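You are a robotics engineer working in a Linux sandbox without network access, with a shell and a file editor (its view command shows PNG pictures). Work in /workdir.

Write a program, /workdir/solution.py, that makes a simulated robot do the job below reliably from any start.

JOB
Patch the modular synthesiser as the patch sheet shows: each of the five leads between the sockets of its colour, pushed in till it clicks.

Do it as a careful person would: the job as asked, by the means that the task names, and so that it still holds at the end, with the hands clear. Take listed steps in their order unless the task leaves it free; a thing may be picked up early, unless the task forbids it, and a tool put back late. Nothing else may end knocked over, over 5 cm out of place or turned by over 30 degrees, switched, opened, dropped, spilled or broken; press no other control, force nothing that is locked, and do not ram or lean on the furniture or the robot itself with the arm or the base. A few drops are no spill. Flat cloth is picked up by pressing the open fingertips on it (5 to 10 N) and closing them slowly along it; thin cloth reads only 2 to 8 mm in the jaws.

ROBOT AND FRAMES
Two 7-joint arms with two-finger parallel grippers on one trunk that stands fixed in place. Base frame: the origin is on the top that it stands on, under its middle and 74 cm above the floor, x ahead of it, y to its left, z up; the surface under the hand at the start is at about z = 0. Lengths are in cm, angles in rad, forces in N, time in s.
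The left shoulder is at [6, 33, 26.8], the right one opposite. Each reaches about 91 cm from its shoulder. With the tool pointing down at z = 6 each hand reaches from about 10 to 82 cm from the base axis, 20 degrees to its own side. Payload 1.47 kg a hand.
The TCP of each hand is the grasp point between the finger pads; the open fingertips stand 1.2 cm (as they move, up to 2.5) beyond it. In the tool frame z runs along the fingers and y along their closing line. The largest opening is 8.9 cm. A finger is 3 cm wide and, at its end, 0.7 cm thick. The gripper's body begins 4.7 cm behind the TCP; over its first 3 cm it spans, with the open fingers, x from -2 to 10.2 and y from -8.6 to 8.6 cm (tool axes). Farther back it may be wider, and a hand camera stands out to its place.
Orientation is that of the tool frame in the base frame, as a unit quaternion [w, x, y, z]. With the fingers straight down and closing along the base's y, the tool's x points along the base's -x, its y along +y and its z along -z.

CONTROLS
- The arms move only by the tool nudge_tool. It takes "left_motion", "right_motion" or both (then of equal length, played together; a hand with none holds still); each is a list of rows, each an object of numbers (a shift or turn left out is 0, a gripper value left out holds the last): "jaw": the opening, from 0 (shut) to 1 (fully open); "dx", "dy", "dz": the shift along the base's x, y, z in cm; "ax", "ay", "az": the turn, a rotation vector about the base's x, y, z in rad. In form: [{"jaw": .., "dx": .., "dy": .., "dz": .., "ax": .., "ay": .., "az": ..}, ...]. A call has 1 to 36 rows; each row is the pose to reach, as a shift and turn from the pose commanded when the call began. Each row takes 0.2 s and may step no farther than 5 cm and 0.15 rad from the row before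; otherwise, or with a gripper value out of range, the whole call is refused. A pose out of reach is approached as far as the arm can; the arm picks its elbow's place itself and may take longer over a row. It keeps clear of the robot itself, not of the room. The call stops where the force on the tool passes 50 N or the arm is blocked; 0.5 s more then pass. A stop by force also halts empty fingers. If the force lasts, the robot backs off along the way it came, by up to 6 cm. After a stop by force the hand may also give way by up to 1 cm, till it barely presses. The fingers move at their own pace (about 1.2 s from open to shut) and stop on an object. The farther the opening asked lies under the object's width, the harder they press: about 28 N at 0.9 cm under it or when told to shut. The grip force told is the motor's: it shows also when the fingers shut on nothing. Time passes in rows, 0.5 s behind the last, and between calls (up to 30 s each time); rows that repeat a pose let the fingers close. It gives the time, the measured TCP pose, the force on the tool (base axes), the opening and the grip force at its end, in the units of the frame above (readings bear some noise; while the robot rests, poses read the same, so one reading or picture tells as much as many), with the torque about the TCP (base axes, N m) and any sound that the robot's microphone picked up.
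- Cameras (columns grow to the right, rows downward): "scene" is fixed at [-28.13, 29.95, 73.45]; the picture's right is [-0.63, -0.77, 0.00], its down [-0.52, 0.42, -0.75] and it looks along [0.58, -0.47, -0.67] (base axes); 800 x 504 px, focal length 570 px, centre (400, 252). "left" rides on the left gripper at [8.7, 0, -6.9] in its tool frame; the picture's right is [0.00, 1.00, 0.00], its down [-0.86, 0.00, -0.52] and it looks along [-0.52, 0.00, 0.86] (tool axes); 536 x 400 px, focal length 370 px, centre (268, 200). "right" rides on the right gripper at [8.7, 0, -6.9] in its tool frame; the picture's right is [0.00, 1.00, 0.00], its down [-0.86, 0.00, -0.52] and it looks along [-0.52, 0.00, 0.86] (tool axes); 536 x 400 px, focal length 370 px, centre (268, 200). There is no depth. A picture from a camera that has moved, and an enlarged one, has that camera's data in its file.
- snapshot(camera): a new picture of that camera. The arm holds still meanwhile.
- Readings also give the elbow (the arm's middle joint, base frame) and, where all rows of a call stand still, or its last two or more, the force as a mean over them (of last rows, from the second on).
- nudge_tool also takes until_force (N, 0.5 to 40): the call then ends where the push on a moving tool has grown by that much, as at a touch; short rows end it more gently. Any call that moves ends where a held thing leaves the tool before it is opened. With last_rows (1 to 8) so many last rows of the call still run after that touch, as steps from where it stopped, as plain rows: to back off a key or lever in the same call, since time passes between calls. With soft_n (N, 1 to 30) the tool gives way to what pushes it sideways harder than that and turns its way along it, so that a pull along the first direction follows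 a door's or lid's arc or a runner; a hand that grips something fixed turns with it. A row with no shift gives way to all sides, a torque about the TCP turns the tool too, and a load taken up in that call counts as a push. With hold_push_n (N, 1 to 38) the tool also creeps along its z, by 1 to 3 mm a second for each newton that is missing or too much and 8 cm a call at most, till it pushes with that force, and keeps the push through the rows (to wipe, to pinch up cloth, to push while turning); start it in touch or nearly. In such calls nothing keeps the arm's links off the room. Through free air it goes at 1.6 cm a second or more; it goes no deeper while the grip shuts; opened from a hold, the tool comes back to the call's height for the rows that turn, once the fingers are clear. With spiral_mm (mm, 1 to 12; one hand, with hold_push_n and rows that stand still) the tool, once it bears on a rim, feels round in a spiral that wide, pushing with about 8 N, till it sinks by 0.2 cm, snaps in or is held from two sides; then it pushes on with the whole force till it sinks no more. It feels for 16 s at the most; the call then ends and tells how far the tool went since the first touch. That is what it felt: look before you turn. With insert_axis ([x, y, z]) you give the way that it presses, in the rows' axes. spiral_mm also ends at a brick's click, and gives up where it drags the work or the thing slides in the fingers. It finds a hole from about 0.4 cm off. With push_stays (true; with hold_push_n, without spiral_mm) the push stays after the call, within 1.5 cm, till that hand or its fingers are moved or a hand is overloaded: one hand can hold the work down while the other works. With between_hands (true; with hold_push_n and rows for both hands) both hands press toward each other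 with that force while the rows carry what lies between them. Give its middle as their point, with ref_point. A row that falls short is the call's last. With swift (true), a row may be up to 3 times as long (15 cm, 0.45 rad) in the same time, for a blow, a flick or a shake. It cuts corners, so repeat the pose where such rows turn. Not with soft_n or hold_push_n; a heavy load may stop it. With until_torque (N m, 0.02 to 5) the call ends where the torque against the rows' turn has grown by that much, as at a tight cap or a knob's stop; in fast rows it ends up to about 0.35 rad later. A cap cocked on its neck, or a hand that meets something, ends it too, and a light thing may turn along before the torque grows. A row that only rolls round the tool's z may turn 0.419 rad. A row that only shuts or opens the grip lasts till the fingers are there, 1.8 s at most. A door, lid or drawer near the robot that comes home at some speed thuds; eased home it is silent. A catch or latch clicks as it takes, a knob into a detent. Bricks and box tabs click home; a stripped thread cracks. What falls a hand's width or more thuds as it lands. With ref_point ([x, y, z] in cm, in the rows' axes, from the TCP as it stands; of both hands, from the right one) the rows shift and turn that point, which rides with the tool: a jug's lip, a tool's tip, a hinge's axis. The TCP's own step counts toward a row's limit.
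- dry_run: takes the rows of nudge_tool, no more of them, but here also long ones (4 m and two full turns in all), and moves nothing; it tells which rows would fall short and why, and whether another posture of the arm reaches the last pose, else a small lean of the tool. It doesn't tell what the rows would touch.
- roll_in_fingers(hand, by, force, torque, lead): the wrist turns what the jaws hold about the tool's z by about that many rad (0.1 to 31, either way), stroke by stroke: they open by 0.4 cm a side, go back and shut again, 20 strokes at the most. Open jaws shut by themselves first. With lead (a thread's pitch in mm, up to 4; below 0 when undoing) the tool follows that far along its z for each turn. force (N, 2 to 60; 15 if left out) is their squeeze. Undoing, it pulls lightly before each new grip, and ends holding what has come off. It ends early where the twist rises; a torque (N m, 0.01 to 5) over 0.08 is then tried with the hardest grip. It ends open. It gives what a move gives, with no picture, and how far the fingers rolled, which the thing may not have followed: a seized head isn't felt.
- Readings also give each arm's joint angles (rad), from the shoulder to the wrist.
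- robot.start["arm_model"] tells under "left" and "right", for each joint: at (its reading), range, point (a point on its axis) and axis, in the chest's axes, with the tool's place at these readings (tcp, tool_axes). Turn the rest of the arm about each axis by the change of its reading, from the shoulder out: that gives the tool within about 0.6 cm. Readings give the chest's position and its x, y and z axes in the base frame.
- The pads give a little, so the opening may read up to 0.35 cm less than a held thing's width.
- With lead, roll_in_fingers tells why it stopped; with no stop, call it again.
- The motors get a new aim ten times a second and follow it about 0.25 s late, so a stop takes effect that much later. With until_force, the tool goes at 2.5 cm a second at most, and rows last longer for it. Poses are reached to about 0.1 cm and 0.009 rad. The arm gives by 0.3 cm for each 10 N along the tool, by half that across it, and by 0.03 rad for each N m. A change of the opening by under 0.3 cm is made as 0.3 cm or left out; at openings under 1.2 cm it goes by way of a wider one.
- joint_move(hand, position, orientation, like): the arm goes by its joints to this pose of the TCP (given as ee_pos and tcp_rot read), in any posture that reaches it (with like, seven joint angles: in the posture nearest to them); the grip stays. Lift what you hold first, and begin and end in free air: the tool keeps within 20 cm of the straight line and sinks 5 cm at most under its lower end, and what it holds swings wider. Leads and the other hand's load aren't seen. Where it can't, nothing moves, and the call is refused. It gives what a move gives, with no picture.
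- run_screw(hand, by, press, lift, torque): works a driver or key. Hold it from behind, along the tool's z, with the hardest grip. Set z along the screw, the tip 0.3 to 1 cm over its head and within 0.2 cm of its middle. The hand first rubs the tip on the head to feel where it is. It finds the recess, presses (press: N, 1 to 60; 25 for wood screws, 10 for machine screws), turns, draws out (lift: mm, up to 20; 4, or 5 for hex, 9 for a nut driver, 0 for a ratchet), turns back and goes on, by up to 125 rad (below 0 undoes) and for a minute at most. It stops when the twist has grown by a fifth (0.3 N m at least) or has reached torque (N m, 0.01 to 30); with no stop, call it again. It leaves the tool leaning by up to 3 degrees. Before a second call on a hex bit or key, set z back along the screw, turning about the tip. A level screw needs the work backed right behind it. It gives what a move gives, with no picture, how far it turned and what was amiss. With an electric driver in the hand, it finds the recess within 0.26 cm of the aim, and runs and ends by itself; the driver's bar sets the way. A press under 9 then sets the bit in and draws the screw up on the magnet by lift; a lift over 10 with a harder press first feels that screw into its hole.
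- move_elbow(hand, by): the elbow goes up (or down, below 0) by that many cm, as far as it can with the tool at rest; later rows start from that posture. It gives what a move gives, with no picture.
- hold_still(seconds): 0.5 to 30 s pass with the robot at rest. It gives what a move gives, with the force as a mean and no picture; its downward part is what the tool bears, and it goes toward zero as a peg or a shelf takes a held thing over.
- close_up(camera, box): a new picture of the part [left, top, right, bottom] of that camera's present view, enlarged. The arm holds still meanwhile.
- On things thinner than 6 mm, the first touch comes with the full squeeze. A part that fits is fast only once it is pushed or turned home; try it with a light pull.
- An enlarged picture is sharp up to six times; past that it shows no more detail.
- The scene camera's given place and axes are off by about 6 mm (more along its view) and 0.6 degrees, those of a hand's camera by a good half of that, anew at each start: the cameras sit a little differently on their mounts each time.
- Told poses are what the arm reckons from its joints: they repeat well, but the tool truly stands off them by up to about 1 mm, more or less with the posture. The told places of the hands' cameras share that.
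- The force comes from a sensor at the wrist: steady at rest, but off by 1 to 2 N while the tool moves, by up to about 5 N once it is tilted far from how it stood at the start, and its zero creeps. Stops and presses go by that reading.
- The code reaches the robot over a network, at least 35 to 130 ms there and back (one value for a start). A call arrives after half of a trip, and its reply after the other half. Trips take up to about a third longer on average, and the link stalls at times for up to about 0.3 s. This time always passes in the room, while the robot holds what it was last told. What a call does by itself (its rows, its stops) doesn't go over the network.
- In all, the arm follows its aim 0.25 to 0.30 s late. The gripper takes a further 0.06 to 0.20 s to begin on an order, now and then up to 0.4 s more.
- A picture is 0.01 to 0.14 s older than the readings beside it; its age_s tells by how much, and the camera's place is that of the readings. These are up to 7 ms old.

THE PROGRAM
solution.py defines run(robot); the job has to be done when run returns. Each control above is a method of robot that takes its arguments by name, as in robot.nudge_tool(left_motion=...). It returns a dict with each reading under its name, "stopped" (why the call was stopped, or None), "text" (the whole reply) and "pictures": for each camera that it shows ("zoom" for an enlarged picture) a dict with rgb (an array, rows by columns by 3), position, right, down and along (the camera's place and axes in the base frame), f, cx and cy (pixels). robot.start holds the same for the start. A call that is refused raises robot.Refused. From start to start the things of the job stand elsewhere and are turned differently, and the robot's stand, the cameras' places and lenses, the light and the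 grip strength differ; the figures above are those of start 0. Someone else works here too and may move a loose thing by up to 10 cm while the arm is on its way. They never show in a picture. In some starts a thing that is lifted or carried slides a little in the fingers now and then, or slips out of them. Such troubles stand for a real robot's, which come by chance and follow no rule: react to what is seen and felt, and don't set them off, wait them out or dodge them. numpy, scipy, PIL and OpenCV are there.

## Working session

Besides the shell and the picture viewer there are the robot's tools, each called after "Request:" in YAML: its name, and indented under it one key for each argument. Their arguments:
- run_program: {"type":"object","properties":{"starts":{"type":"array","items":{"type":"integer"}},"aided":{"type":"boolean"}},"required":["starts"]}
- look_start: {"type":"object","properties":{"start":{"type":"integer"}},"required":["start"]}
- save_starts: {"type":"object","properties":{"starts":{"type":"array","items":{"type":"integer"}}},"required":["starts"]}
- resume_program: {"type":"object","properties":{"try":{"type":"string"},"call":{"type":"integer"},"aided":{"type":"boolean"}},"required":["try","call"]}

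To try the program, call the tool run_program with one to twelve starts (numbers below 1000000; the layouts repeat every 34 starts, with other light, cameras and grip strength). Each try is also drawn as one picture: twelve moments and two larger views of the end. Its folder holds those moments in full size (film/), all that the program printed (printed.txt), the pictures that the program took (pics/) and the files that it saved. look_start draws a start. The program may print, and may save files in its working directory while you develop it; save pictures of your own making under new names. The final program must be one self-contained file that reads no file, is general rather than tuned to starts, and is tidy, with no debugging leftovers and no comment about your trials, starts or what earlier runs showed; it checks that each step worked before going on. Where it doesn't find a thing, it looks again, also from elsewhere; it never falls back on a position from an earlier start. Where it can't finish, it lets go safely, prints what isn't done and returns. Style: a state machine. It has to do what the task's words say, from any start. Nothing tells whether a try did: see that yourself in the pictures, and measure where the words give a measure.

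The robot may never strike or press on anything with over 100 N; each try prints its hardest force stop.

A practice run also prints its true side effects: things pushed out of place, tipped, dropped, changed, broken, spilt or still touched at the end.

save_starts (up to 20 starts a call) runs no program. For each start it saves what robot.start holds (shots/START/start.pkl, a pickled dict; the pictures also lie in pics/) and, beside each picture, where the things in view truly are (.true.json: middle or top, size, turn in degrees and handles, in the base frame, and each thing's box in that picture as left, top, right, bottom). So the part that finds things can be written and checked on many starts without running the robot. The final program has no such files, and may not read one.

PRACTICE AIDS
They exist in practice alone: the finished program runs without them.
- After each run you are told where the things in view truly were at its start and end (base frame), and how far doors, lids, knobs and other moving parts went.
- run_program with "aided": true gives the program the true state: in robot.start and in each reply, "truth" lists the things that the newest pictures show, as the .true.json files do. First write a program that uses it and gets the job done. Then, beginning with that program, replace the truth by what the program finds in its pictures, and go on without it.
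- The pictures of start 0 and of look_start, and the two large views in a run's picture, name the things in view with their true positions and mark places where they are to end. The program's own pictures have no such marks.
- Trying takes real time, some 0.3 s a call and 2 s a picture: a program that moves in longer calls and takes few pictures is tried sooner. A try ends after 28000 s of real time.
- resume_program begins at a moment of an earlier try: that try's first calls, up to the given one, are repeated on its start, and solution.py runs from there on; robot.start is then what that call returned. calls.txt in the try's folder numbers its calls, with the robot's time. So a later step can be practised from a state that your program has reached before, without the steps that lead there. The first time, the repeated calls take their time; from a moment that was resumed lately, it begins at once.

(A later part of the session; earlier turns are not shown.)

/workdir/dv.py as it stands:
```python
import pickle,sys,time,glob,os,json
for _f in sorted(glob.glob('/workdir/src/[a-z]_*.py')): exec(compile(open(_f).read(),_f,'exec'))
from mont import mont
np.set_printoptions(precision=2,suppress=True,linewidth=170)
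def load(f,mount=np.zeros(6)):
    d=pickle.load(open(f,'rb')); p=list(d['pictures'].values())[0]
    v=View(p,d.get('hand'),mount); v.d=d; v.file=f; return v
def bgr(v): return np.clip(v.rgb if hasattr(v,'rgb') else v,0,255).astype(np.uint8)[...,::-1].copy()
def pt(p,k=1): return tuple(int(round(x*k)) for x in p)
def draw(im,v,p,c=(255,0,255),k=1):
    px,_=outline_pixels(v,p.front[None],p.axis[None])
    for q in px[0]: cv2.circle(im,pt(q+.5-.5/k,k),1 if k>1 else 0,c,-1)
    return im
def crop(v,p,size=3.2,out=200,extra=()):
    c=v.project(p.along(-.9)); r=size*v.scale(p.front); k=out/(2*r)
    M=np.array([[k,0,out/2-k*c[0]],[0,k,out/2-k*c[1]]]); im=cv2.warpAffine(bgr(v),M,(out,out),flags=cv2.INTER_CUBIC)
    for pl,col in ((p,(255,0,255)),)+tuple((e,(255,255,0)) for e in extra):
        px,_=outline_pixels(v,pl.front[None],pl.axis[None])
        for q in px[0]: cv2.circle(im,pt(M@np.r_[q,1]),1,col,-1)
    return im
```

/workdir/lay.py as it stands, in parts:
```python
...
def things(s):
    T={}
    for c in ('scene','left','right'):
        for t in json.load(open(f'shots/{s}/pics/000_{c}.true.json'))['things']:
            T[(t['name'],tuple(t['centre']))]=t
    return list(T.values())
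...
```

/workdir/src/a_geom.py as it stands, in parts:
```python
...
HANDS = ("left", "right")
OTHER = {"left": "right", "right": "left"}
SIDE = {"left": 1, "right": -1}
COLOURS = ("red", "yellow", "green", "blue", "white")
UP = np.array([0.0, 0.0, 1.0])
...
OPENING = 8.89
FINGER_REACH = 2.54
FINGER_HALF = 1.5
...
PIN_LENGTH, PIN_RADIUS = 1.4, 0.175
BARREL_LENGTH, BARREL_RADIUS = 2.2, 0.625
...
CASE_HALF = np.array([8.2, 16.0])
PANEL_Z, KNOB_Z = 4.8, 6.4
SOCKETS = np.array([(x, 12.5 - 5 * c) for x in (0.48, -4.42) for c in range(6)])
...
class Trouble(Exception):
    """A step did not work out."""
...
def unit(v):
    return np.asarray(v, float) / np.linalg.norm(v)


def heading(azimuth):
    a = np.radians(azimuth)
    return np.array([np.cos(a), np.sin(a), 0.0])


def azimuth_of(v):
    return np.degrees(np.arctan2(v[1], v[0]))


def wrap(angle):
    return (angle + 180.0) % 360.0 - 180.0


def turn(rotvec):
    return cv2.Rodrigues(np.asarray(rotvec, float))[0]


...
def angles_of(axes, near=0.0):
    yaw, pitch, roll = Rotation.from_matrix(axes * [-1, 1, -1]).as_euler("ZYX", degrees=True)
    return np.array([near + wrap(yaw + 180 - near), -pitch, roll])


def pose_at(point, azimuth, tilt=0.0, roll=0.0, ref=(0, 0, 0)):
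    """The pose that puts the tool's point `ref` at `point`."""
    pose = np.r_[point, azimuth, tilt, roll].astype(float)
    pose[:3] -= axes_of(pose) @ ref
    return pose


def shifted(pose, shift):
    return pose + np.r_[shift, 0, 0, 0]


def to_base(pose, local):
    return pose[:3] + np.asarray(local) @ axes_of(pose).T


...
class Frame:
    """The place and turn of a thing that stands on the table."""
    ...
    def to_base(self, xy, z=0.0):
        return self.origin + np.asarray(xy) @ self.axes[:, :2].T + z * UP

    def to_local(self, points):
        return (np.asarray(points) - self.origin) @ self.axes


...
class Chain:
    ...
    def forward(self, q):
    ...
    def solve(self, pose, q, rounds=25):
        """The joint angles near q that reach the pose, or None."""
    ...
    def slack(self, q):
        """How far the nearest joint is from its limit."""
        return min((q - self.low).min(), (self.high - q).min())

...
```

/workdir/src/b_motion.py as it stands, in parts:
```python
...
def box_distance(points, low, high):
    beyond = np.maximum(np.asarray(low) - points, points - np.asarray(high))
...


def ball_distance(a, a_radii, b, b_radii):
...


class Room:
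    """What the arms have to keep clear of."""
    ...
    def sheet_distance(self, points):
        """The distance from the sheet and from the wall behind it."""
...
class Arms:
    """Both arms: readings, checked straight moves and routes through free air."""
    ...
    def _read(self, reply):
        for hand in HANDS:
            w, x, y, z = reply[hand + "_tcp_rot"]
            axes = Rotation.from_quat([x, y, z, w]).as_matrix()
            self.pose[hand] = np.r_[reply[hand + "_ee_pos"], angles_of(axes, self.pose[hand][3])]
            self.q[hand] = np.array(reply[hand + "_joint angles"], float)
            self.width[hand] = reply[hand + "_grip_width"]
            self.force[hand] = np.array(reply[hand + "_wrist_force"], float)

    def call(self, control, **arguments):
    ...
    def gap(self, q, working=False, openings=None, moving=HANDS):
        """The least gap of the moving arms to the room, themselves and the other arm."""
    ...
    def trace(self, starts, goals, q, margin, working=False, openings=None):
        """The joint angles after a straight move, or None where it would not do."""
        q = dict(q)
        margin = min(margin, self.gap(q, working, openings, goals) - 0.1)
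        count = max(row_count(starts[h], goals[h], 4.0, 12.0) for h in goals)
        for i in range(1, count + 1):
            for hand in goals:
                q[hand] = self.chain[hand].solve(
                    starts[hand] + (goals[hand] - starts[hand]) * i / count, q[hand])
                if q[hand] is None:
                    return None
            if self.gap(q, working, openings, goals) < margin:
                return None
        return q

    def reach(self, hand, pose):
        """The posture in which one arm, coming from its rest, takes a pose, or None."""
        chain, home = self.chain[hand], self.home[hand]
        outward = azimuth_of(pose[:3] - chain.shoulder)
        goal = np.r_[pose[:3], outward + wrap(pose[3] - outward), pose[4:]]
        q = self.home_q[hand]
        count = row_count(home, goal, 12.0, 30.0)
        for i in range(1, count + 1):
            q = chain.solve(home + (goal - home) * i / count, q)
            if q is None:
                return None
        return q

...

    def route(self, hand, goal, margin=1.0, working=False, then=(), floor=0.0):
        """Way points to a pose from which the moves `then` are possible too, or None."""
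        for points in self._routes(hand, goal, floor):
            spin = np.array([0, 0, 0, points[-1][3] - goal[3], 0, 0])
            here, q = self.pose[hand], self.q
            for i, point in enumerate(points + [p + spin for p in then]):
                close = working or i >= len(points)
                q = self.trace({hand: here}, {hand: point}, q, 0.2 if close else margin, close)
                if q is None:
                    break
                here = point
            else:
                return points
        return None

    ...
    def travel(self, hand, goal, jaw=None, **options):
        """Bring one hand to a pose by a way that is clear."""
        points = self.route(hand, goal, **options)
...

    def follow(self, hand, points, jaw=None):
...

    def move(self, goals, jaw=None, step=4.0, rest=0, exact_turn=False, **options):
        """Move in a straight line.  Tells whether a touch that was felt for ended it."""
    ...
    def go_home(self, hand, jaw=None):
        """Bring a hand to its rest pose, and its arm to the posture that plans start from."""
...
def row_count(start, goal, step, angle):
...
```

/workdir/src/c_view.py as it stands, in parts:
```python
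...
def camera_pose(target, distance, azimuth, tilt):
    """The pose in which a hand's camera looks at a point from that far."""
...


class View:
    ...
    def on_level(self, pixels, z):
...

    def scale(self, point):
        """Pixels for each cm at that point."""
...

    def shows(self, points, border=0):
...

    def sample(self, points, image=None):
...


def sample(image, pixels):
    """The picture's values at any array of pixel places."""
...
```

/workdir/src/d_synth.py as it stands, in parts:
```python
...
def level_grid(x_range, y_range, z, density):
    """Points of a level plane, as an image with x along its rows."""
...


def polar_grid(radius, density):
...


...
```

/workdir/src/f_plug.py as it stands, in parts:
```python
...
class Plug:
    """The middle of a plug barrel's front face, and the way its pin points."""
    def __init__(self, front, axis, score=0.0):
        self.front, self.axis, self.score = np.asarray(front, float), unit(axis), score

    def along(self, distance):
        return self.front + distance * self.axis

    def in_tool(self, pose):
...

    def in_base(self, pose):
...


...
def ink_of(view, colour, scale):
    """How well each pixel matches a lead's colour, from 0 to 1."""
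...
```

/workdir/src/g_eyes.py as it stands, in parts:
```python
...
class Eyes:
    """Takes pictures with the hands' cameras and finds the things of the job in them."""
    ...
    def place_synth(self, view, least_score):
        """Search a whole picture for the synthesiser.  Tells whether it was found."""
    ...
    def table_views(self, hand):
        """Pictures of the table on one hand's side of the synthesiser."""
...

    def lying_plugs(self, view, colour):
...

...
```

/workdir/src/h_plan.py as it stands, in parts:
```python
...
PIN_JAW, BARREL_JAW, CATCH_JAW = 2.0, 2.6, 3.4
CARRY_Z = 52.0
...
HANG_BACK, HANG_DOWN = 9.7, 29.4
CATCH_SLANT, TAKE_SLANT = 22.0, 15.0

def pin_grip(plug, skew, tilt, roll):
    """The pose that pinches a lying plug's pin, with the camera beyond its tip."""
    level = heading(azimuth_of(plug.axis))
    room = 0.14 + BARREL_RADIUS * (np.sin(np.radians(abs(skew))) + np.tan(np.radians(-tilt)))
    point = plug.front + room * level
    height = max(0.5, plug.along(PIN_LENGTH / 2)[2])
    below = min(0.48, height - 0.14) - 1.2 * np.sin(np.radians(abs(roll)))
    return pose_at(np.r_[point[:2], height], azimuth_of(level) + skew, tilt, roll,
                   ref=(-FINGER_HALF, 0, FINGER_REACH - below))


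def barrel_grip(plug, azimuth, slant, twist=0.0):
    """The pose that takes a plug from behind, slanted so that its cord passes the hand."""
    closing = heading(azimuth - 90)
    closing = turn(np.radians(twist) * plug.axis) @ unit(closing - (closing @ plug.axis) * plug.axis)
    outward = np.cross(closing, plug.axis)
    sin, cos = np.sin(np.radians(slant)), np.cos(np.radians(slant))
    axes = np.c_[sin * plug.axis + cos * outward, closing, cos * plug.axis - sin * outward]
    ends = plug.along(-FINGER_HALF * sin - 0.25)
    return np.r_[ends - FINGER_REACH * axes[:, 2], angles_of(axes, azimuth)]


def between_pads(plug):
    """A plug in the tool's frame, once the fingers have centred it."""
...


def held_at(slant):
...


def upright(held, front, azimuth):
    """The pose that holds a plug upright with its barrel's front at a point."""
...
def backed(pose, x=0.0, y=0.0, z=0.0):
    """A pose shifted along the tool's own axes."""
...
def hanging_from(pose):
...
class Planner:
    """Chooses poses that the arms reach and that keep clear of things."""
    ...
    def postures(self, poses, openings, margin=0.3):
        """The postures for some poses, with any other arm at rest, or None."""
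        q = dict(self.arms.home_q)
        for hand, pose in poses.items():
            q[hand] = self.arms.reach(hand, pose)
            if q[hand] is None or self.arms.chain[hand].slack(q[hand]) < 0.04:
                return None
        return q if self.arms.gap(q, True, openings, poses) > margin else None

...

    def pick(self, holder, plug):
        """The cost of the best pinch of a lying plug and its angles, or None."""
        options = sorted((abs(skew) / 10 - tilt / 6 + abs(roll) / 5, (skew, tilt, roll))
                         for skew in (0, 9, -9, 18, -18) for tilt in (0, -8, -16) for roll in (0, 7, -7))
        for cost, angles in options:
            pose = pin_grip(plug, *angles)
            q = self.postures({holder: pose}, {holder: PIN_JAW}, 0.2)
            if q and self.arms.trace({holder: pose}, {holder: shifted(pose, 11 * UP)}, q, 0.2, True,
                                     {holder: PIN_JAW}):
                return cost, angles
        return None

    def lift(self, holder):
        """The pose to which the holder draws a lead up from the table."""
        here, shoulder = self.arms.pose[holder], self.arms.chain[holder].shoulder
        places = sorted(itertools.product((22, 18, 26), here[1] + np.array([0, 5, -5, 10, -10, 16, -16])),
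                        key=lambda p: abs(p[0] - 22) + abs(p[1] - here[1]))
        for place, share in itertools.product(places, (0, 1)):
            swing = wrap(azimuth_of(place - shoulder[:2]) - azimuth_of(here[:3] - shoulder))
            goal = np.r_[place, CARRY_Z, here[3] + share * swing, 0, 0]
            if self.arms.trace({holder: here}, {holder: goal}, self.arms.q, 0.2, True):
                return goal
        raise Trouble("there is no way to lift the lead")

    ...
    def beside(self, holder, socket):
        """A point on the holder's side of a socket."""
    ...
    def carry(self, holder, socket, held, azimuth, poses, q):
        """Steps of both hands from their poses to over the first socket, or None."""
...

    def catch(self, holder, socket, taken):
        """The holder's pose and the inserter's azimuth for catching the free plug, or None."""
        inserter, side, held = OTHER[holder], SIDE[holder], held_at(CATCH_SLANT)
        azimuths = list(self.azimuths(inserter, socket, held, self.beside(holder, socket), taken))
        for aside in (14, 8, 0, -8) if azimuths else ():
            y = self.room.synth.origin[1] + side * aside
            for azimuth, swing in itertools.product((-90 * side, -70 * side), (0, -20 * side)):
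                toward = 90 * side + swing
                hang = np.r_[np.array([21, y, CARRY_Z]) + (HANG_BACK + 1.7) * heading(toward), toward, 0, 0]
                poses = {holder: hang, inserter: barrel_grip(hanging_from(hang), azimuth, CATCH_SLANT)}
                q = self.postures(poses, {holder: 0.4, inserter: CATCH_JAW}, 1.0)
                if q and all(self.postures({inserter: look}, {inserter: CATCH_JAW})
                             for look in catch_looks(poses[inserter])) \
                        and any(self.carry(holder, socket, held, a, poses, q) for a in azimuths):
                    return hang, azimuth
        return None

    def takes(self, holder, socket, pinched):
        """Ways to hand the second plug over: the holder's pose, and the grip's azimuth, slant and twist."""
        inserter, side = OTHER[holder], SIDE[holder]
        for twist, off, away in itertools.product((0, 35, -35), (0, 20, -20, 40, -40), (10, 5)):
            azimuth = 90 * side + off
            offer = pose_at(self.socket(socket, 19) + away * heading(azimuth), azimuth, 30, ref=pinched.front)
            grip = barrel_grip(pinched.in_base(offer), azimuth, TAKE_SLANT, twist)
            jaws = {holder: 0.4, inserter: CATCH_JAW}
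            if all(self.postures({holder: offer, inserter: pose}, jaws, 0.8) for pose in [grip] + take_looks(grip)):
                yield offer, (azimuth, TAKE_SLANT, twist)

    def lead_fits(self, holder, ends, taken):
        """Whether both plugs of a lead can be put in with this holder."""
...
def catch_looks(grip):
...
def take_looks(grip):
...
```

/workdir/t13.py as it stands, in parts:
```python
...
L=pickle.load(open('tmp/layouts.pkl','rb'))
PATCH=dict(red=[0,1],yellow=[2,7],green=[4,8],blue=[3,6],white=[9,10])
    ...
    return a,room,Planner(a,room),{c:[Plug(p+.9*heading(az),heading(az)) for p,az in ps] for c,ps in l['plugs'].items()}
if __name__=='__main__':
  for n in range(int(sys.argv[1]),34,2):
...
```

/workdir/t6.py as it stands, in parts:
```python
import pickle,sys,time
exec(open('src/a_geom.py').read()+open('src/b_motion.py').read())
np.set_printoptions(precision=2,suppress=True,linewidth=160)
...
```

```bash
cd /workdir && python - <<'EOF'
s=open('src/h_plan.py').read()
a=s.index('    def catch(self'); b=s.index('    def takes(self')
s=s[:a]+'''    def catch(self, holder, socket, taken):
        """The holder's pose and the inserter's azimuth for catching the free plug, or None."""
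        inserter, side, held = OTHER[holder], SIDE[holder], held_at(CATCH_SLANT)
        azimuths = list(self.azimuths(inserter, socket, held, self.beside(holder, socket), taken))
        best = np.clip(self.room.synth.origin[1] + 12 * side, -14, 22)
        for aside in (0, 6, -6, 12, -12, 20, -20) if azimuths else ():
            for azimuth, swing in itertools.product((-90 * side, -70 * side), (0, -20 * side)):
                toward = 90 * side + swing
                hang = np.r_[(22, best + side * aside, CARRY_Z) + (HANG_BACK + 1.7) * heading(toward), toward, 0, 0]
                poses = {holder: hang, inserter: barrel_grip(hanging_from(hang), azimuth, CATCH_SLANT)}
                q = self.postures(poses, {holder: 0.4, inserter: CATCH_JAW}, 1.0)
                if q and all(self.postures({inserter: look}, {inserter: CATCH_JAW})
                             for look in catch_looks(poses[inserter])) \\
                        and any(self.carry(holder, socket, held, a, poses, q) for a in azimuths):
                    return hang, azimuth
        return None

'''+s[b:]
a=s.index('    def pick(self'); b=s.index('    def lift(self')
s=s[:a]+'''    def can_seize(self, hand, grip, jaw):
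        q = self.postures({hand: grip}, {hand: jaw}, 0.2)
        return bool(q and self.arms.trace({hand: grip}, {hand: shifted(grip, 12 * UP)}, q, 0.2, True, {hand: jaw}))

    def pinch(self, holder, plug):
        """The cost of the best pinch of a lying plug's pin and its angles, or None."""
        for cost, angles in sorted((abs(skew) / 10 - tilt / 6, (skew, tilt))
                                   for skew in (0, 9, -9, 16, -16) for tilt in (0, -8)):
            if self.can_seize(holder, pin_grip(plug, *angles), PIN_JAW):
                return cost, angles
        return None

    def clamp(self, hand, plug):
        """The cost of the best grip on a lying plug's barrel and its angles, or None."""
        for cost, angles in sorted((abs(wrap(2 * skew)) / 25 + abs(tilt) / 30 + (skew > 90) / 2, (skew, tilt))
                                   for skew in (0, 12, -12, 180, 192, 168)
                                   for tilt in (0, -15, -28, -40, -52, 15, 28)):
            if self.can_seize(hand, side_grip(plug, *angles), BARREL_JAW):
                return cost, angles
        return None

    def clearing(self, hand, held, holders, others):
        """Steps that lay a held plug down where one of the holders can pinch its pin."""
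        here = self.arms.pose[hand]
        plug = held.in_base(here)
        others = np.array([p.along(-d) for p in others for d in range(-1, 15, 2)] + [(0, 0, 99)])
        options = []
        for x, aside, spin in itertools.product(range(16, 32, 3), range(-24, 25, 3), (0, 25, -25, 50, -50)):
            laid = Plug((x, plug.front[1] + aside, BARREL_RADIUS + 0.1), heading(azimuth_of(plug.axis) + spin))
            line = laid.along(np.array([[3], [0], [-3], [-6], [-9]]))
            case = box_distance(self.room.synth.to_local(line), np.r_[-CASE_HALF, -9], np.r_[CASE_HALF, 9])
            if case.min() > 3.5 and self.room.sheet_distance(line).min() > 2 and abs(laid.front[1]) < 53:
                crowding = max(0, 4.5 - ball_distance(line[:3], np.zeros(3), others, 0))
                options.append((np.linalg.norm(laid.front - plug.front) / 8 + abs(spin) / 40 + crowding, spin, laid))
        for _, spin, laid in sorted(options, key=lambda option: option[0])[:150]:
            down = pose_at(laid.front, here[3] + spin, *here[4:], ref=held.front)
            if not any(all(self.postures({h: shifted(pin_grip(laid, skew, 0), shift)}, {h: PIN_JAW}, 0.5)
                           for skew, shift in ((12, (-1, 1, 0)), (-12, (-1, -1, 0)))) for h in holders):
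                continue
            for height in (3.0, 8.0):
                steps = [shifted(here, height * UP), shifted(down, height * UP), down]
                if self.arms.can_follow(hand, steps + [shifted(down, 12 * UP)]):
                    return steps
        raise Trouble("there is no place to lay the plug down")

'''+s[b:]
a=s.index('def pin_grip'); b=s.index('def barrel_grip')
s=s[:a]+'''def pin_grip(plug, skew, tilt):
    """The pose that pinches a lying plug's pin, with the camera beyond its tip."""
    level = heading(azimuth_of(plug.axis))
    room = 0.14 + BARREL_RADIUS * (np.sin(np.radians(abs(skew))) + np.tan(np.radians(-tilt)))
    point = plug.front + room * level
    height = max(0.5, plug.along(PIN_LENGTH / 2)[2])
    return pose_at(np.r_[point[:2], height], azimuth_of(level) + skew, tilt,
                   ref=(-FINGER_HALF, 0, FINGER_REACH - min(0.48, height - 0.14)))


def side_grip(plug, skew, tilt):
    """The pose that takes a lying plug across its barrel."""
    middle = plug.along(-BARREL_LENGTH / 2)
    corner = np.r_[middle[:2], max(0.15, middle[2] - 0.48)]
    return pose_at(corner, azimuth_of(plug.axis) + skew, tilt,
                   ref=(np.clip(tilt / 15, -FINGER_HALF, FINGER_HALF), 0, FINGER_REACH + 0.13 * (abs(tilt) == 15)))


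'''+s[b:]
s=s.replace("FINGER_REACH + 0.13 * (abs(tilt) == 15)","FINGER_REACH").replace("np.clip(tilt / 15, -FINGER_HALF, FINGER_HALF)","FINGER_HALF * np.sign(tilt)").replace("(0, -15, -28, -40, -52, 15, 28)","(0, -25, -38, -52, 25)")
open('src/h_plan.py','w').write(s)

s=open('src/b_motion.py').read()
s=s.replace('''    def reach(self, hand, pose):''','''    def can_follow(self, hand, poses):
        """Whether a working hand can go through some poses from where it is."""
        here, q = self.pose[hand], self.q
        for pose in poses:
            pose = np.r_[pose[:3], here[3] + wrap(pose[3] - here[3]), pose[4:]]
            q, here = q and self.trace({hand: here}, {hand: pose}, q, 0.2, True), pose
        return q is not None

    def reach(self, hand, pose):''')
open('src/b_motion.py','w').write(s)

s=open('src/f_plug.py').read()
s=s.replace('''        self.front, self.axis, self.score = np.asarray(front, float), unit(axis), score
''','''        self.front, self.axis, self.score = np.asarray(front, float), unit(axis), score
        self.neighbours = set()
''')
s+='''

def tangles(view, plugs):
    """Which leads lie over which, as (upper, lower) pairs.  Also notes the leads beside each pin."""
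    near = view.on_level(view.centre, 0.0)
    density = 8
    grid = level_grid((0, 48), (near[1] - 30, near[1] + 30), 0.35, density)
    inks = {colour: ink_of(view, colour, view.scale(near)) for colour in plugs}
    masks = {}
    for colour, found in plugs.items():
        marks, _ = ndimage.label((view.sample(grid, inks[colour]) > 0.4) & view.shows(grid), np.ones((3, 3)))
        close = np.zeros(marks.shape, bool)
        for plug in found:
            close |= np.linalg.norm(grid - plug.along(-8), axis=-1) < 9
        sizes = np.bincount(marks.ravel())
        masks[colour] = (close & (marks > 0) & (sizes[marks] > 12)).astype(np.uint8)
        for plug in found:
            across = np.cross(UP, plug.axis)
            spots = np.array([plug.along(t) + s * across for t in np.arange(0.3, 3.4, 0.15)
                              for s in np.arange(-1.7, 1.8, 0.15) if abs(s) > 0.4 or t > 1.9])
            plug.neighbours = {other for other in plugs if (view.sample(spots, inks[other]) > 0.5).sum() > 8}
    disc = (polar_grid(1.0, density)[0] <= 1.0).astype(np.uint8)
    gaps = {c: cv2.morphologyEx(mask, cv2.MORPH_CLOSE, disc) > mask for c, mask in masks.items()}
    cover = {(a, b): int((gaps[b] & (masks[a] > 0)).sum()) for a, b in itertools.permutations(masks, 2)}
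    return {(a, b) for (a, b), area in cover.items() if area > max(2, 1.5 * cover[b, a])}
'''
open('src/f_plug.py','w').write(s)
EOF
cat > src/j_job.py <<'EOF'


# ------------------------------------------------------------------ the job

class State(enum.Enum):
    SURVEY = enum.auto()
    SEARCH = enum.auto()
    CHOOSE = enum.auto()
    CLEAR = enum.auto()
    PICK = enum.auto()
    CATCH = enum.auto()
    INSERT_FIRST = enum.auto()
    TAKE = enum.auto()
    INSERT_SECOND = enum.auto()
    VERIFY = enum.auto()
    RECOVER = enum.auto()
    FINISH = enum.auto()


class Job:
    """The state machine.  Each state is the method of its name, and gives the next state."""

    def __init__(self, robot):
        self.room = Room()
        self.arms = Arms(robot, self.room)
        self.eyes = Eyes(self.arms, self.room)
        self.plan = Planner(self.arms, self.room)
        self.state = State.SURVEY
        self.patch = None
        self.seated = {}
        self.lying = {colour: [] for colour in COLOURS}
        self.piles = set()
        # The lead in work: who holds and who inserts, and where its plugs sit in their hands.
        self.colour = self.holder = self.inserter = self.ends = None
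        self.target = self.pinched = self.held = None

    def run(self):
        while self.state is not State.FINISH:
            self.step()

    def step(self):
        self.state = getattr(self, self.state.name.lower())()

    def todo(self):
        """The leads that are not in yet, those with the shortest span first."""
        spans = {c: np.linalg.norm(np.subtract(*SOCKETS[ends])) for c, ends in self.patch.items()}
        return sorted((c for c, ends in self.patch.items() if any(i not in self.seated for i in ends)),
                      key=spans.get)

    def ends_for(self, holder, colour):
        """A lead's sockets in the order in which they are filled."""
        return sorted(self.patch[colour], key=lambda i: SIDE[holder] * SOCKETS[i][1])

    # Finding things.

    def survey(self):
        arms = self.arms
        arms.move({h: shifted(arms.pose[h], (-8 * (arms.pose[h][0] > 25), 0, 7)) for h in HANDS})
        for hand in HANDS:
            arms.go_home(hand)
        self.eyes.find_synth("right")
        self.patch = self.eyes.read_patch("right")
        for hand in ("right", "left"):
            self.eyes.calibrate(hand)
            self.scan(hand)
        return State.CHOOSE

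    def scan(self, hand):
        """Note the plugs that lie on one hand's side."""
        for count, view in enumerate(self.eyes.table_views(hand), 1):
            self.note(view)
            if count >= 2 and all(len(self.lying[colour]) != 1 for colour in self.todo()):
                break
        self.arms.go_home(hand)

    def note(self, view):
        found = {colour: self.eyes.lying_plugs(view, colour)[:2] for colour in self.todo()}
        self.piles |= tangles(view, found)
        for colour, plugs in found.items():
            for plug in self.lying[colour]:
                if all(np.linalg.norm(plug.front - new.front) > 2.5 for new in plugs):
                    plugs.append(plug)
            self.lying[colour] = plugs[:2]

    def choose(self):
        todo = self.todo()
        if not todo:
            return State.VERIFY
        seen = [colour for colour in todo if self.lying[colour]]
        if not seen:
            return State.SEARCH
        self.colour = min(seen, key=lambda c: sum((upper, c) in self.piles for upper in seen))
        plugs = self.lying[self.colour]
        self.holders = [h for h in HANDS if self.plan.lead_fits(h, self.ends_for(h, self.colour), self.seated)]
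        for state, hands, grip in ((State.PICK, self.holders, self.plan.pinch), (State.CLEAR, HANDS, self.plan.clamp)):
            options = []
            for hand, plug in itertools.product(hands, plugs):
                option = None if state is State.PICK and plug.neighbours & set(todo) else grip(hand, plug)
                if option:
                    options.append((option[0] + abs(plug.front[1] - 33 * SIDE[hand]) / 40, hand, plug, option[1]))
            if options:
                _, self.holder, *self.target = min(options, key=lambda option: option[0])
                self.inserter, self.ends = OTHER[self.holder], self.ends_for(self.holder, self.colour)
                return state
        raise Trouble(f"the {self.colour} lead is out of reach")

    # Taking a lead from the table.

    def seize(self, grip_of, jaw):
        """Close the holder's fingers on the chosen plug.  Gives the plug in its frame, or None."""
        arms, hand, (plug, angles) = self.arms, self.holder, self.target
        grip = grip_of(plug, *angles)
        ways = (arms.route(hand, shifted(grip, 12 * UP - back * heading(grip[3])), then=[shifted(grip, 5.5 * UP), grip])
                for back in (4, 0))
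        way = next(filter(None, ways), None)
        if way is None:
            raise Trouble(f"the {hand} hand has no way to the {self.colour} plug")
        arms.follow(hand, way, 5.0)
        seen, like = self.eyes.refine_lying(hand, self.colour, plug)
        if seen is not None:
            arms.move({hand: shifted(grip_of(seen, *angles), 5.5 * UP)}, rest=1)
            seen, like = self.eyes.refine_lying(hand, self.colour, seen, [like])
        self.lying[self.colour].remove(plug)
        if seen is None:
            arms.move({hand: way[-1]}, OPENING, rest=3)
            self.note(self.eyes.look(hand))
            return None
        grip = grip_of(seen, *angles)
        arms.grip(hand, jaw)
        arms.move({hand: shifted(grip, 1.2 * UP)}, step=1.0, until_force=4)
        if arms.move({hand: grip}, step=0.15, until_force=3):
            arms.move({hand: shifted(arms.pose[hand], 0.1 * UP)})
        arms.grip(hand, 0)
        return between_pads(seen.in_tool(arms.pose[hand]))

    def clear(self):
        """Move a plug to where its pin can be pinched."""
        arms, hand = self.arms, self.holder
        held = self.seize(side_grip, BARREL_JAW)
        if held is not None:
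            self.expect_width(hand, 2 * BARREL_RADIUS)
            others = [p for colour in self.todo() for p in self.lying[colour]]
            *steps, down = self.plan.clearing(hand, held, self.holders, others)
            for step in steps:
                if arms.move({hand: step}, step=1.5, until_force=4):
                    raise Trouble("the lead is caught")
            arms.move({hand: down}, step=0.3, until_force=3)
            self.lying[self.colour] = [held.in_base(arms.pose[hand])]
            arms.grip(hand, BARREL_JAW)
            arms.move({hand: shifted(arms.pose[hand], 12 * UP)})
        return State.CHOOSE

    def pick(self):
        arms, hand = self.arms, self.holder
        arms.go_home(self.inserter)
        self.pinched = self.seize(pin_grip, PIN_JAW)
        if self.pinched is None:
            return State.CHOOSE
        self.expect_width(hand, 2 * PIN_RADIUS)
        self.lying[self.colour] = []
        if arms.move({hand: shifted(arms.pose[hand], 6 * UP)}, step=1.5, until_force=4.5) \
                or arms.move({hand: self.plan.lift(hand)}, step=1.5, until_force=4.5, exact_turn=True):
            raise Trouble("the lead is caught")
        return State.CATCH

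    def expect_width(self, hand, width):
        if not -0.2 < self.arms.width[hand] - width < 0.15:
            raise Trouble(f"the {hand} hand does not hold the {self.colour} plug")

    # Plugging a lead in.

    def catch(self):
        """The inserter takes the plug that hangs free."""
        arms, hand = self.arms, self.inserter
        plan = self.plan.catch(self.holder, self.ends[0], self.seated)
        if plan is None:
            raise Trouble("there is no place to catch the plug")
        hang, azimuth = plan
        arms.travel(self.holder, hang, floor=CARRY_Z)
        plug = hanging_from(hang)
        looks = catch_looks(barrel_grip(plug, azimuth, CATCH_SLANT))
        arms.travel(hand, looks[0], 6.0, then=looks[1:])
        arms.call("hold_still", seconds=2)
        self.expect_width(self.holder, 2 * PIN_RADIUS)
        plug, likenesses = self.eyes.plug_in_air(hand, self.colour, plug, looks, (2.2, 2.2, 0.8))
        near = shifted(barrel_grip(plug, azimuth, CATCH_SLANT), 3.5 * heading(azimuth) + 1.5 * UP)
        plug, _ = self.eyes.plug_in_air(hand, self.colour, plug, [near], (0.2, 0.2, 0.2), likenesses)
        self.grasp(plug, barrel_grip(plug, azimuth, CATCH_SLANT))
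        return State.INSERT_FIRST

    def grasp(self, plug, grip):
        arms, hand = self.arms, self.inserter
        arms.grip(hand, CATCH_JAW)
        if arms.move({hand: grip}, step=1.0, until_force=4):
            raise Trouble("something is in the way of the plug")
        self.held = between_pads(plug.in_tool(arms.pose[hand]))
        arms.grip(hand, 0)
        self.expect_width(hand, 2 * BARREL_RADIUS)

    def insert_first(self):
        arms, socket = self.arms, self.ends[0]
        for azimuth in self.plan.azimuths(self.inserter, socket, self.held,
                                          self.plan.beside(self.holder, socket), self.seated):
            steps = self.plan.carry(self.holder, socket, self.held, azimuth, arms.pose, arms.q)
            if steps:
                break
        else:
            raise Trouble("there is no way to the socket")
        for step in steps[:2]:
            arms.move(step, step=2.5)
        if not self.insert(socket, {self.holder: steps[2][self.holder]}):
            return State.INSERT_FIRST
        return State.TAKE

    def take(self):
        """The inserter takes the second plug over from the holder."""
        arms, holder, hand = self.arms, self.holder, self.inserter
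        for offer, angles in self.plan.takes(holder, self.ends[0], self.pinched):
            if arms.can_follow(holder, [offer]):
                break
        else:
            raise Trouble("there is no place to hand the plug over")
        arms.move({holder: offer}, step=2.5)
        plug = self.pinched.in_base(arms.pose[holder])
        grip = barrel_grip(plug, *angles)
        looks = take_looks(grip)
        self.room.cord = np.array([self.plan.socket(self.ends[0], z) for z in range(4, 20, 2)]
                                  + [plug.along(-d) for d in (0, 2, 4)])
        arms.travel(hand, shifted(looks[0], 5 * UP), 6.0, then=looks + [grip])
        self.room.cord = np.zeros((0, 3))
        self.expect_width(holder, 2 * PIN_RADIUS)
        plug, _ = self.eyes.plug_in_air(hand, self.colour, plug, looks, (0.35, 0.35, 0.35))
        grip = barrel_grip(plug, *angles)
        arms.move({hand: backed(grip, z=-3.5)})
        self.grasp(plug, grip)
        arms.grip(holder, PIN_JAW)
        arms.move({holder: backed(arms.pose[holder], x=3, z=-3)}, step=1.5)
        arms.go_home(holder)
        return State.INSERT_SECOND

    def insert_second(self):
        arms, hand, (first, socket) = self.arms, self.inserter, self.ends
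        for azimuth in self.plan.azimuths(hand, socket, self.held, self.plan.socket(first), self.seated):
            steps = [upright(self.held, self.plan.socket(socket, height), azimuth) for height in (13, 7, 0)]
            if arms.can_follow(hand, steps):
                break
        else:
            raise Trouble("there is no way to the socket")
        for step in steps[:2]:
            arms.move({hand: step}, step=2.0)
        if not self.insert(socket, {}):
            return State.INSERT_SECOND
        arms.go_home(hand)
        return State.CHOOSE

    def insert(self, socket, escort):
        """Push the held plug home from above its socket.  False if the synthesiser had moved."""
        arms, hand = self.arms, self.inserter
        azimuth = arms.pose[hand][3]
        self.expect_width(hand, 2 * BARREL_RADIUS)
        view = self.eyes.look(hand)
        if not self.eyes.follow_synth(view, self.seated):
            if not self.eyes.place_synth(view, 0.3):
                raise Trouble("the synthesiser has moved")
            return False
        self.held, _, like = self.eyes.held_plug(hand, self.colour, self.held)
        arms.move({hand: upright(self.held, self.plan.socket(socket, PIN_LENGTH + 1.3), azimuth), **escort},
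                  step=1.5, rest=1)
        self.held, view, _ = self.eyes.held_plug(hand, self.colour, self.held, [like])
        mouth = self.eyes.socket_place(view, socket)
        arms.move({hand: upright(self.held, mouth + (PIN_LENGTH + 0.3) * UP, azimuth)}, step=0.3, until_force=3)
        if not self.push(mouth):
            raise Trouble(f"the {self.colour} plug does not go in")
        self.seated[socket] = self.colour
        self.room.cord_height = 20.0
        arms.grip(hand, BARREL_JAW)
        arms.move({hand: shifted(arms.pose[hand], 2.5 * heading(azimuth) + 4 * UP)}, step=1.0)
        arms.move({hand: shifted(arms.pose[hand], 3 * heading(azimuth) + 15 * UP)}, step=2.0)
        return True

    def push(self, mouth):
        """Feel for the socket and push till the plug clicks.  Tells whether it did."""
        arms, hand = self.arms, self.inserter
        press = {"hold_push_n": 20, "insert_axis": [0, 0, -1]}
        reply = arms.call("nudge_tool", **{hand + "_motion": [{}] * 5}, spiral_mm=5, **press)
        return "snap" in reply["text"]

    def verify(self):
        return State.FINISH


def run(robot):
    Job(robot).run()
EOF
cat > t15.py <<'EOF'
from t13 import *
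import traceback
class Kin(Fake):
    def __init__(s,n):
        super().__init__(n); s.t=0; s.calls=0; s.mingap=9; s.job=None
    def bind(s,a): s.a=a; s.q=dict(a.q); s.w=dict(a.width)
    def reply(s):
        r=dict(stopped=None,text='heard: snap',time=s.t); s.calls+=1
        for h in HANDS:
            p,R=s.a.chain[h].forward(s.q[h])[:2]; x,y,z,w=Rotation.from_matrix(R).as_quat()
            r.update({h+'_ee_pos':p,h+'_tcp_rot':[w,x,y,z],h+'_joint angles':s.q[h],h+'_grip_width':s.w[h],h+'_wrist_force':[0,0,0]})
        return r
    def hold_still(s,seconds): s.t+=seconds; return s.reply()
    def joint_move(s,hand,position,orientation,like): s.q[hand]=np.array(like); s.t+=3; return s.reply()
    def nudge_tool(s,left_motion=None,right_motion=None,**k):
        M={h:m for h,m in(('left',left_motion),('right',right_motion)) if m}; base={h:s.a.chain[h].forward(s.q[h])[:2] for h in M}
        n=len(list(M.values())[0]); s.t+=.2*n+.6
        for i in range(n):
            for h,m in M.items():
                r=m[i]; g=lambda *ks:np.array([r.get(k,0.) for k in ks]); p,R=base[h]
                q=s.a.chain[h].solve(np.r_[p+g('dx','dy','dz'),angles_of(turn(g('ax','ay','az'))@R)],s.q[h])
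                if q is None: return s.reply()
                s.q[h]=q
                if 'jaw' in r: s.w[h]=r['jaw']*OPENING or (.35 if s.job.state is State.PICK else 1.15)
            s.mingap=min(s.mingap,s.a.gap(s.q,True,s.w,M))
        return s.reply()
class FakeEyes(Eyes):
    def find_synth(s,h): s.arms.travel(h,camera_pose([24,-7,PANEL_Z],50,0,-22)); s.room.synth=Frame(*s.l['synth'])
    def read_patch(s,h): s.arms.travel(h,camera_pose([42,s.room.synth.origin[1],16],34,180,28)); s.room.sheet=Frame(*(s.l['sheet'] or (38,s.l['synth'][1],0))); return PATCH
    def calibrate(s,h): pass
    def look(s,*a): return None
    def follow_synth(s,*a): return True
    def refine_lying(s,h,c,p,e=()): return p,None
    def plug_in_air(s,h,c,g,poses,d,e=()):
        for p in poses: s.arms.move({h:p})
        return g,[]
    def held_plug(s,h,c,held,e=()): return held,None,None
    def socket_place(s,v,i): return s.room.synth.to_base(SOCKETS[i],PANEL_Z)
class FakeJob(Job):
    def note(s,v): pass
    def search(s): return State.FINISH
def sim(n):
    r=Kin(n); j=FakeJob(r); r.bind(j.arms); r.job=j; j.eyes=FakeEyes(j.arms,j.room); j.eyes.l=L[n]
    j.lying.update({c:[Plug(p+.9*heading(az),heading(az)) for p,az in ps] for c,ps in L[n]['plugs'].items()}); out=''; t=time.time()
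    try:
        for i in range(60):
            if j.state is State.FINISH: break
            if j.state in(State.PICK,State.CLEAR): out+=' %s%s%s%s'%('*' if j.state is State.CLEAR else '',j.colour[0],j.holder[0].upper(),'' if j.target[1]==(0,0) else '%d/%d'%j.target[1])
            j.step()
    except Trouble as e: out+=' !! %s %s @%d'%(j.state.name,e,[f.lineno for f in traceback.extract_tb(e.__traceback__) if 'j_job' in f.filename][-1])
    print('%2d'%n,out,'| %ds %dc gap %.1f cpu %.0f'%(r.t,r.calls,r.mingap,time.time()-t),flush=True); return j
if __name__=='__main__':
    for n in eval(sys.argv[1]): sim(n)
EOF
cat > all15.sh <<'EOF'
export OMP_NUM_THREADS=1 OPENBLAS_NUM_THREADS=1; python t15.py "range(0,34,2)" > tmp/o0 & python t15.py "range(1,34,2)" > tmp/o1; wait; sort -n tmp/o0 tmp/o1
EOF
bash all15.sh
```

```text
 0  rR !! PICK the right hand has no way to the red plug @117 | 71s 23c gap -2.0 cpu 3
 1  *rR180/0 !! CLEAR the right hand has no way to the red plug @117 | 40s 15c gap 1.7 cpu 2
 2  rL !! PICK the left hand has no way to the red plug @117 | 44s 17c gap 0.4 cpu 2
 3  rL0/-8 !! TAKE there is no place to hand the plug over @222 | 95s 43c gap -1.1 cpu 1
 4  rR wL9/0 !! PICK there is no way to lift the lead @162 | 150s 73c gap 0.6 cpu 1
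 5  *rR180/0 !! CLEAR the right hand fell short @121 | 50s 20c gap 1.7 cpu 1
 6  rR wL yL *gR0/-25 gR-9/0 !! INSERT_SECOND the left hand fell short @278 | 464s 229c gap -1.3 cpu 4
 7  rR !! PICK the right hand has no way to the red plug @117 | 70s 23c gap -0.6 cpu 2
 8  *rR180/25 rR wL0/-8 yL *gR0/-38 gR bL-9/0 | 541s 285c gap 0.3 cpu 5
 9  rR !! TAKE the right hand fell short @237 | 133s 59c gap -4.1 cpu 1
10  *rR180/25 rR wL yL *gR0/-25 gR !! INSERT_SECOND the left hand fell short @278 | 460s 235c gap -2.3 cpu 4
11  rR wL !! PICK the left hand has no way to the white plug @117 | 150s 69c gap -1.7 cpu 3
12  rR wL0/-8 yL *gR0/-25 gL bL !! PICK there is no way to lift the lead @162 | 476s 247c gap -1.9 cpu 4
13  rL9/0 !! PICK there is no way to lift the lead @162 | 56s 24c gap 1.3 cpu 1
14  rR0/-8 !! TAKE the right hand fell short @237 | 140s 60c gap -4.2 cpu 1
15  *rR0/-25 !! CLEAR the right hand has no way to the red plug @117 | 43s 16c gap -2.1 cpu 2
16  rL !! PICK the left hand has no way to the red plug @117 | 44s 17c gap -3.8 cpu 2
17  rR !! PICK the right hand has no way to the red plug @117 | 66s 21c gap -0.5 cpu 2
18  rR0/-8 !! PICK the right hand has no way to the red plug @117 | 41s 16c gap 1.2 cpu 2
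19  rR !! TAKE there is no place to hand the plug over @222 | 93s 42c gap 0.2 cpu 1
20  wL yL gR !! INSERT_FIRST there is no way to the socket @208 | 292s 139c gap 1.2 cpu 6
21  rR !! PICK the right hand has no way to the red plug @117 | 72s 23c gap 3.2 cpu 2
22  rR *wL0/-38 wR !! INSERT_FIRST there is no way to the socket @208 | 243s 108c gap 0.4 cpu 2
23  *rR0/-25 !! CLEAR the right hand has no way to the red plug @117 | 43s 16c gap 1.7 cpu 2
24  rR !! PICK the right hand has no way to the red plug @117 | 71s 23c gap -3.0 cpu 2
25  rL16/0 !! PICK there is no way to lift the lead @162 | 59s 25c gap -1.4 cpu 1
26  rR !! PICK the right hand has no way to the red plug @117 | 66s 21c gap 1.3 cpu 2
27  rR !! INSERT_FIRST the left hand fell short @210 | 82s 35c gap 0.2 cpu 1
28  rR !! PICK the right hand has no way to the red plug @117 | 69s 22c gap -1.4 cpu 2
29  rR0/-8 !! PICK there is no way to lift the lead @162 | 67s 29c gap -3.8 cpu 1
30  rL0/-8 !! TAKE there is no place to hand the plug over @222 | 92s 42c gap 1.4 cpu 1
31  *rR0/-25 rR16/0 !! PICK the right hand has no way to the red plug @117 | 94s 35c gap 0.8 cpu 3
32  *rR180/0 !! CLEAR the right hand has no way to the red plug @117 | 64s 22c gap 1.0 cpu 2
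33  rR wR !! INSERT_FIRST there is no way to the socket @208 | 191s 87c gap 0.2 cpu 5
```

```bash
cd /workdir && cat > t16.py <<'EOF'
from t15 import *
import t15
om=Arms.move
def mv(s,goals,*a,**k):
    s.robot.mingap=9
    try: return om(s,goals,*a,**k)
    finally:
        for h in goals: print('   ',h[0],s.pose[h].round(0),s.q[h].round(1),'%.1f'%s.robot.mingap)
Arms.move=mv
j=sim(int(sys.argv[1])); print(j.arms.home_q, j.target and (j.target[0].front,j.target[1]))
EOF
python t16.py 16 | cut -c1-200; python t16.py 17 | tail -12| cut -c1-200
```

```text
    l [ 32.  22.  33. 180.  -0.   0.] [ 1.3 -0.9 -0.6  2.3 -0.4  1.6 -2.2] -3.8
    r [ 31.  -6.  34. 180.   0.  -0.] [ 0.7 -0.4  0.1  2.1  0.   1.4 -2.3] -3.8
    l [25. 50. 40. 45.  0. -0.] [ 2.4 -1.6  0.   1.8  0.   3.  -3. ] 1.8
    r [ 25. -50.  40. -45.  -0.   0.] [-0.6 -0.7 -0.1  2.1 -0.   1.7  0.1] 3.0
    r [ 26.  -7.  45.   0. -22.  -0.] [-0.1 -0.9  0.6  2.   0.3  1.5  0.5] 9.0
    r [ 24.  -1.  32. 180.  28.  -0.] [ 0.8 -0.6  0.5  2.4 -0.2  1.1 -1.9] 6.5
    r [ 22. -25.  32. 270. -25.  -0.] [ 2.1 -1.2 -0.6  2.4 -0.5  2.3 -3. ] 5.4
    r [ 22. -44.  32. 270. -25.  -0.] [ 2.  -1.7 -0.4  2.4 -0.5  2.8 -3. ] 1.9
    r [ 25. -50.  40. 315.   0.   0.] [ 2.4 -1.6  0.   1.8  0.   3.  -3. ] 2.0
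    l [ 22.  23.  32.  90. -25.   0.] [-0.5 -1.3  0.7  2.4  0.3  1.9  1.4] 3.9
    l [ 22.  42.  32.  90. -25.   0.] [-0.6 -1.3  0.3  2.7 -0.1  1.5  1.1] 4.6
    l [25. 50. 40. 45. -0.  0.] [-0.3 -0.7 -0.2  2.1 -0.1  1.7  0.3] 7.0
    r [ 25. -50.  40. 315.  -0.   0.] [-0.3 -0.7 -0.2  2.1 -0.2  1.7  0.3] 9.0
16  rL !! PICK the left hand has no way to the red plug @117 | 44s 17c gap 9.0 cpu 2
{'left': array([-0.33, -0.74, -0.23,  2.14, -0.15,  1.72,  0.27]), 'right': array([-0.33, -0.74, -0.23,  2.14, -0.15,  1.72,  0.27])} (array([ 22.54, -22.82,   0.6 ]), (0, 0))
    r [ 25. -50.  40. -45.  -0.  -0.] [-0.2 -0.8 -0.3  2.1 -0.2  1.7  0.3] 4.6
    r [ 26.  -7.  45.   0. -22.  -0.] [ 0.1 -0.8  0.6  2.   0.2  1.5  0.6] 9.0
    r [ 24. -14.  32. 180.  28.   0.] [ 1.  -1.   0.1  2.7 -0.3  1.3 -2. ] 6.4
    r [ 22. -39.  32. 270. -25.   0.] [ 2.  -1.6 -0.4  2.4 -0.5  2.7 -3. ] 3.1
    r [ 22. -58.  32. -90. -25.  -0.] [-0.6 -0.9 -0.1  2.6 -0.4  1.2  1. ] 3.6
    r [ 25. -50.  40. -45.  -0.  -0.] [-0.3 -0.7 -0.3  2.1 -0.2  1.7  0.3] 9.0
    l [  22.   10.   32. -270.  -25.    0.] [ 2.5 -0.8 -0.9  2.1 -0.5  2.  -3. ] 6.2
    l [ 22.  29.  32.  90. -25.  -0.] [-0.5 -1.4  0.6  2.5  0.2  1.8  1.3] 4.8
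    l [25. 50. 40. 45. -0. -0.] [-0.3 -0.7 -0.2  2.1 -0.1  1.7  0.3] 5.6
    l [25. 50. 40. 45. -0. -0.] [-0.3 -0.7 -0.2  2.1 -0.1  1.7  0.3] 9.0
17  rR !! PICK the right hand has no way to the red plug @117 | 66s 21c gap 9.0 cpu 2
{'left': array([-0.33, -0.74, -0.23,  2.14, -0.15,  1.72,  0.27]), 'right': array([-0.33, -0.74, -0.23,  2.14, -0.15,  1.72,  0.27])} (array([ 31.28, -34.32,   0.6 ]), (0, 0))
```

```bash
cd /workdir && python - <<'EOF'
s=open('src/b_motion.py').read()
s=s.replace('''        count = max(row_count(starts[h], goals[h], 4.0, 12.0) for h in goals)
''','''        slack = {h: min(0.05, self.chain[h].slack(q[h]) - 0.01) for h in goals}
        count = max(row_count(starts[h], goals[h], 4.0, 12.0) for h in goals)
''')
s=s.replace('''                if q[hand] is None:
                    return None
            if self.gap''','''                if q[hand] is None or self.chain[hand].slack(q[hand]) < slack[hand]:
                    return None
            if self.gap''')
s=s.replace('''working=False, then=(), floor=0.0):
        """Way points to a pose from which the moves `then` are possible too, or None."""''','''working=False, then=(), then_jaw=None, floor=0.0):
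        """Way points to a pose from which the moves `then` are possible too, or None."""''')
s=s.replace('''                close = working or i >= len(points)
                q = self.trace({hand: here}, {hand: point}, q, 0.2 if close else margin, close)
''','''                if i < len(points):
                    q = self.trace({hand: here}, {hand: point}, q, margin, working)
                else:
                    q = self.trace({hand: here}, {hand: point}, q, 0.1, True, {hand: then_jaw or self.width[hand]})
''')
open('src/b_motion.py','w').write(s)
s=open('src/j_job.py').read()
s=s.replace("then=[shifted(grip, 5.5 * UP), grip])","then=[shifted(grip, 5.5 * UP), grip], then_jaw=jaw)")
s=s.replace("then=looks[1:])","then=looks[1:], then_jaw=CATCH_JAW)").replace("then=looks + [grip])","then=looks + [grip], then_jaw=CATCH_JAW)")
open('src/j_job.py','w').write(s)
s=open('src/h_plan.py').read()
s=s.replace("slack(q[hand]) < 0.04","slack(q[hand]) < 0.1")
open('src/h_plan.py','w').write(s)
EOF
sed -i 's/            s.mingap=min/            if s.calls: s.mingap=min/' t15.py; bash all15.sh | cut -c1-170
```

```text
 0  rR wR !! INSERT_FIRST there is no way to the socket @208 | 204s 95c gap 1.0 cpu 6
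 1  *rR180/0 !! CLEAR the right hand has no way to the red plug @117 | 51s 20c gap 1.7 cpu 2
 2  rL *wL0/-38 wL yR0/-8 !! PICK the right hand has no way to the yellow plug @117 | 251s 126c gap 1.2 cpu 5
 3  rL0/-8 yR *gR0/-25 gR-9/0 !! PICK the right hand has no way to the green plug @117 | 262s 130c gap -0.9 cpu 4
 4  rR wL9/0 !! PICK there is no way to lift the lead @162 | 166s 79c gap 0.6 cpu 2
 5  *rR0/-25 rR9/0 !! PICK the right hand has no way to the red plug @117 | 72s 30c gap 1.3 cpu 2
 6  rR wL yL *gR0/-25 gR0/-8 !! INSERT_SECOND the left hand fell short @278 | 447s 226c gap -0.6 cpu 4
 7  rR wR !! INSERT_FIRST there is no way to the socket @208 | 200s 93c gap 0.5 cpu 6
 8  *rR0/-38 rR !! INSERT_FIRST there is no way to the socket @208 | 115s 51c gap 0.7 cpu 2
 9  rR wL yL !! PICK the left hand has no way to the yellow plug @117 | 263s 125c gap 0.4 cpu 4
10  *rR0/-52 rR0/-8 wL0/-8 yL *gR0/-25 gR !! INSERT_SECOND the left hand fell short @278 | 461s 238c gap -0.1 cpu 5
11  rR wL !! PICK the left hand has no way to the white plug @117 | 160s 71c gap 1.3 cpu 3
12  rR !! INSERT_FIRST there is no way to the socket @208 | 89s 38c gap 0.7 cpu 1
13  rL9/0 !! PICK there is no way to lift the lead @162 | 80s 29c gap 1.2 cpu 1
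14  rL !! PICK there is no way to lift the lead @162 | 91s 32c gap 0.8 cpu 1
15  *rR0/-25 rR0/-8 *wL0/-25 wL-9/0 !! PICK there is no way to lift the lead @162 | 196s 99c gap 1.4 cpu 2
16  rL wL-9/0 !! PICK there is no way to lift the lead @162 | 166s 80c gap 0.7 cpu 2
17  rR wR !! INSERT_FIRST there is no way to the socket @208 | 213s 93c gap -0.6 cpu 2
18  rL wL yL gR0/-8 *bL180/25 !! CLEAR the left hand has no way to the blue plug @117 | 442s 224c gap 0.5 cpu 5
19  rR !! INSERT_FIRST there is no way to the socket @208 | 84s 35c gap 0.9 cpu 1
20  wL yL gR !! INSERT_FIRST there is no way to the socket @208 | 279s 137c gap 1.2 cpu 5
21  rR wL yL gR-16/0 !! PICK there is no way to lift the lead @162 | 352s 176c gap 1.0 cpu 3
22  rR *wL0/-38 wL yL *gR0/-25 gL !! PICK the left hand has no way to the green plug @117 | 403s 198c gap 1.2 cpu 7
23  *rR0/-25 rL wL-9/0 !! PICK there is no way to lift the lead @162 | 194s 94c gap 1.0 cpu 2
24  rR *wR !! CLEAR there is no place to lay the plug down @143 | 171s 79c gap 0.8 cpu 4
25  rL16/0 !! PICK there is no way to lift the lead @162 | 64s 26c gap 0.7 cpu 1
26  rR *wL0/-38 wL !! PICK the left hand has no way to the white plug @117 | 178s 84c gap 0.3 cpu 3
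27  rR wL yL0/-8 *gR0/-52 gL !! PICK there is no way to lift the lead @162 | 381s 192c gap -3.0 cpu 3
28  rR wR !! INSERT_SECOND there is no way to the socket @248 | 251s 117c gap -0.7 cpu 2
29  *rR0/-25 rR0/-8 *wL0/-38 wL-9/0 !! PICK there is no way to lift the lead @162 | 198s 98c gap 1.0 cpu 2
30  rL0/-8 wL yR !! PICK the right hand has no way to the yellow plug @117 | 241s 119c gap 1.3 cpu 3
31  *rR0/-25 rL !! PICK there is no way to lift the lead @162 | 108s 44c gap 1.3 cpu 2
32  *rR0/-25 rL !! PICK there is no way to lift the lead @162 | 105s 43c gap 0.4 cpu 1
33  rR wR !! INSERT_FIRST there is no way to the socket @208 | 194s 89c gap 0.9 cpu 4
```

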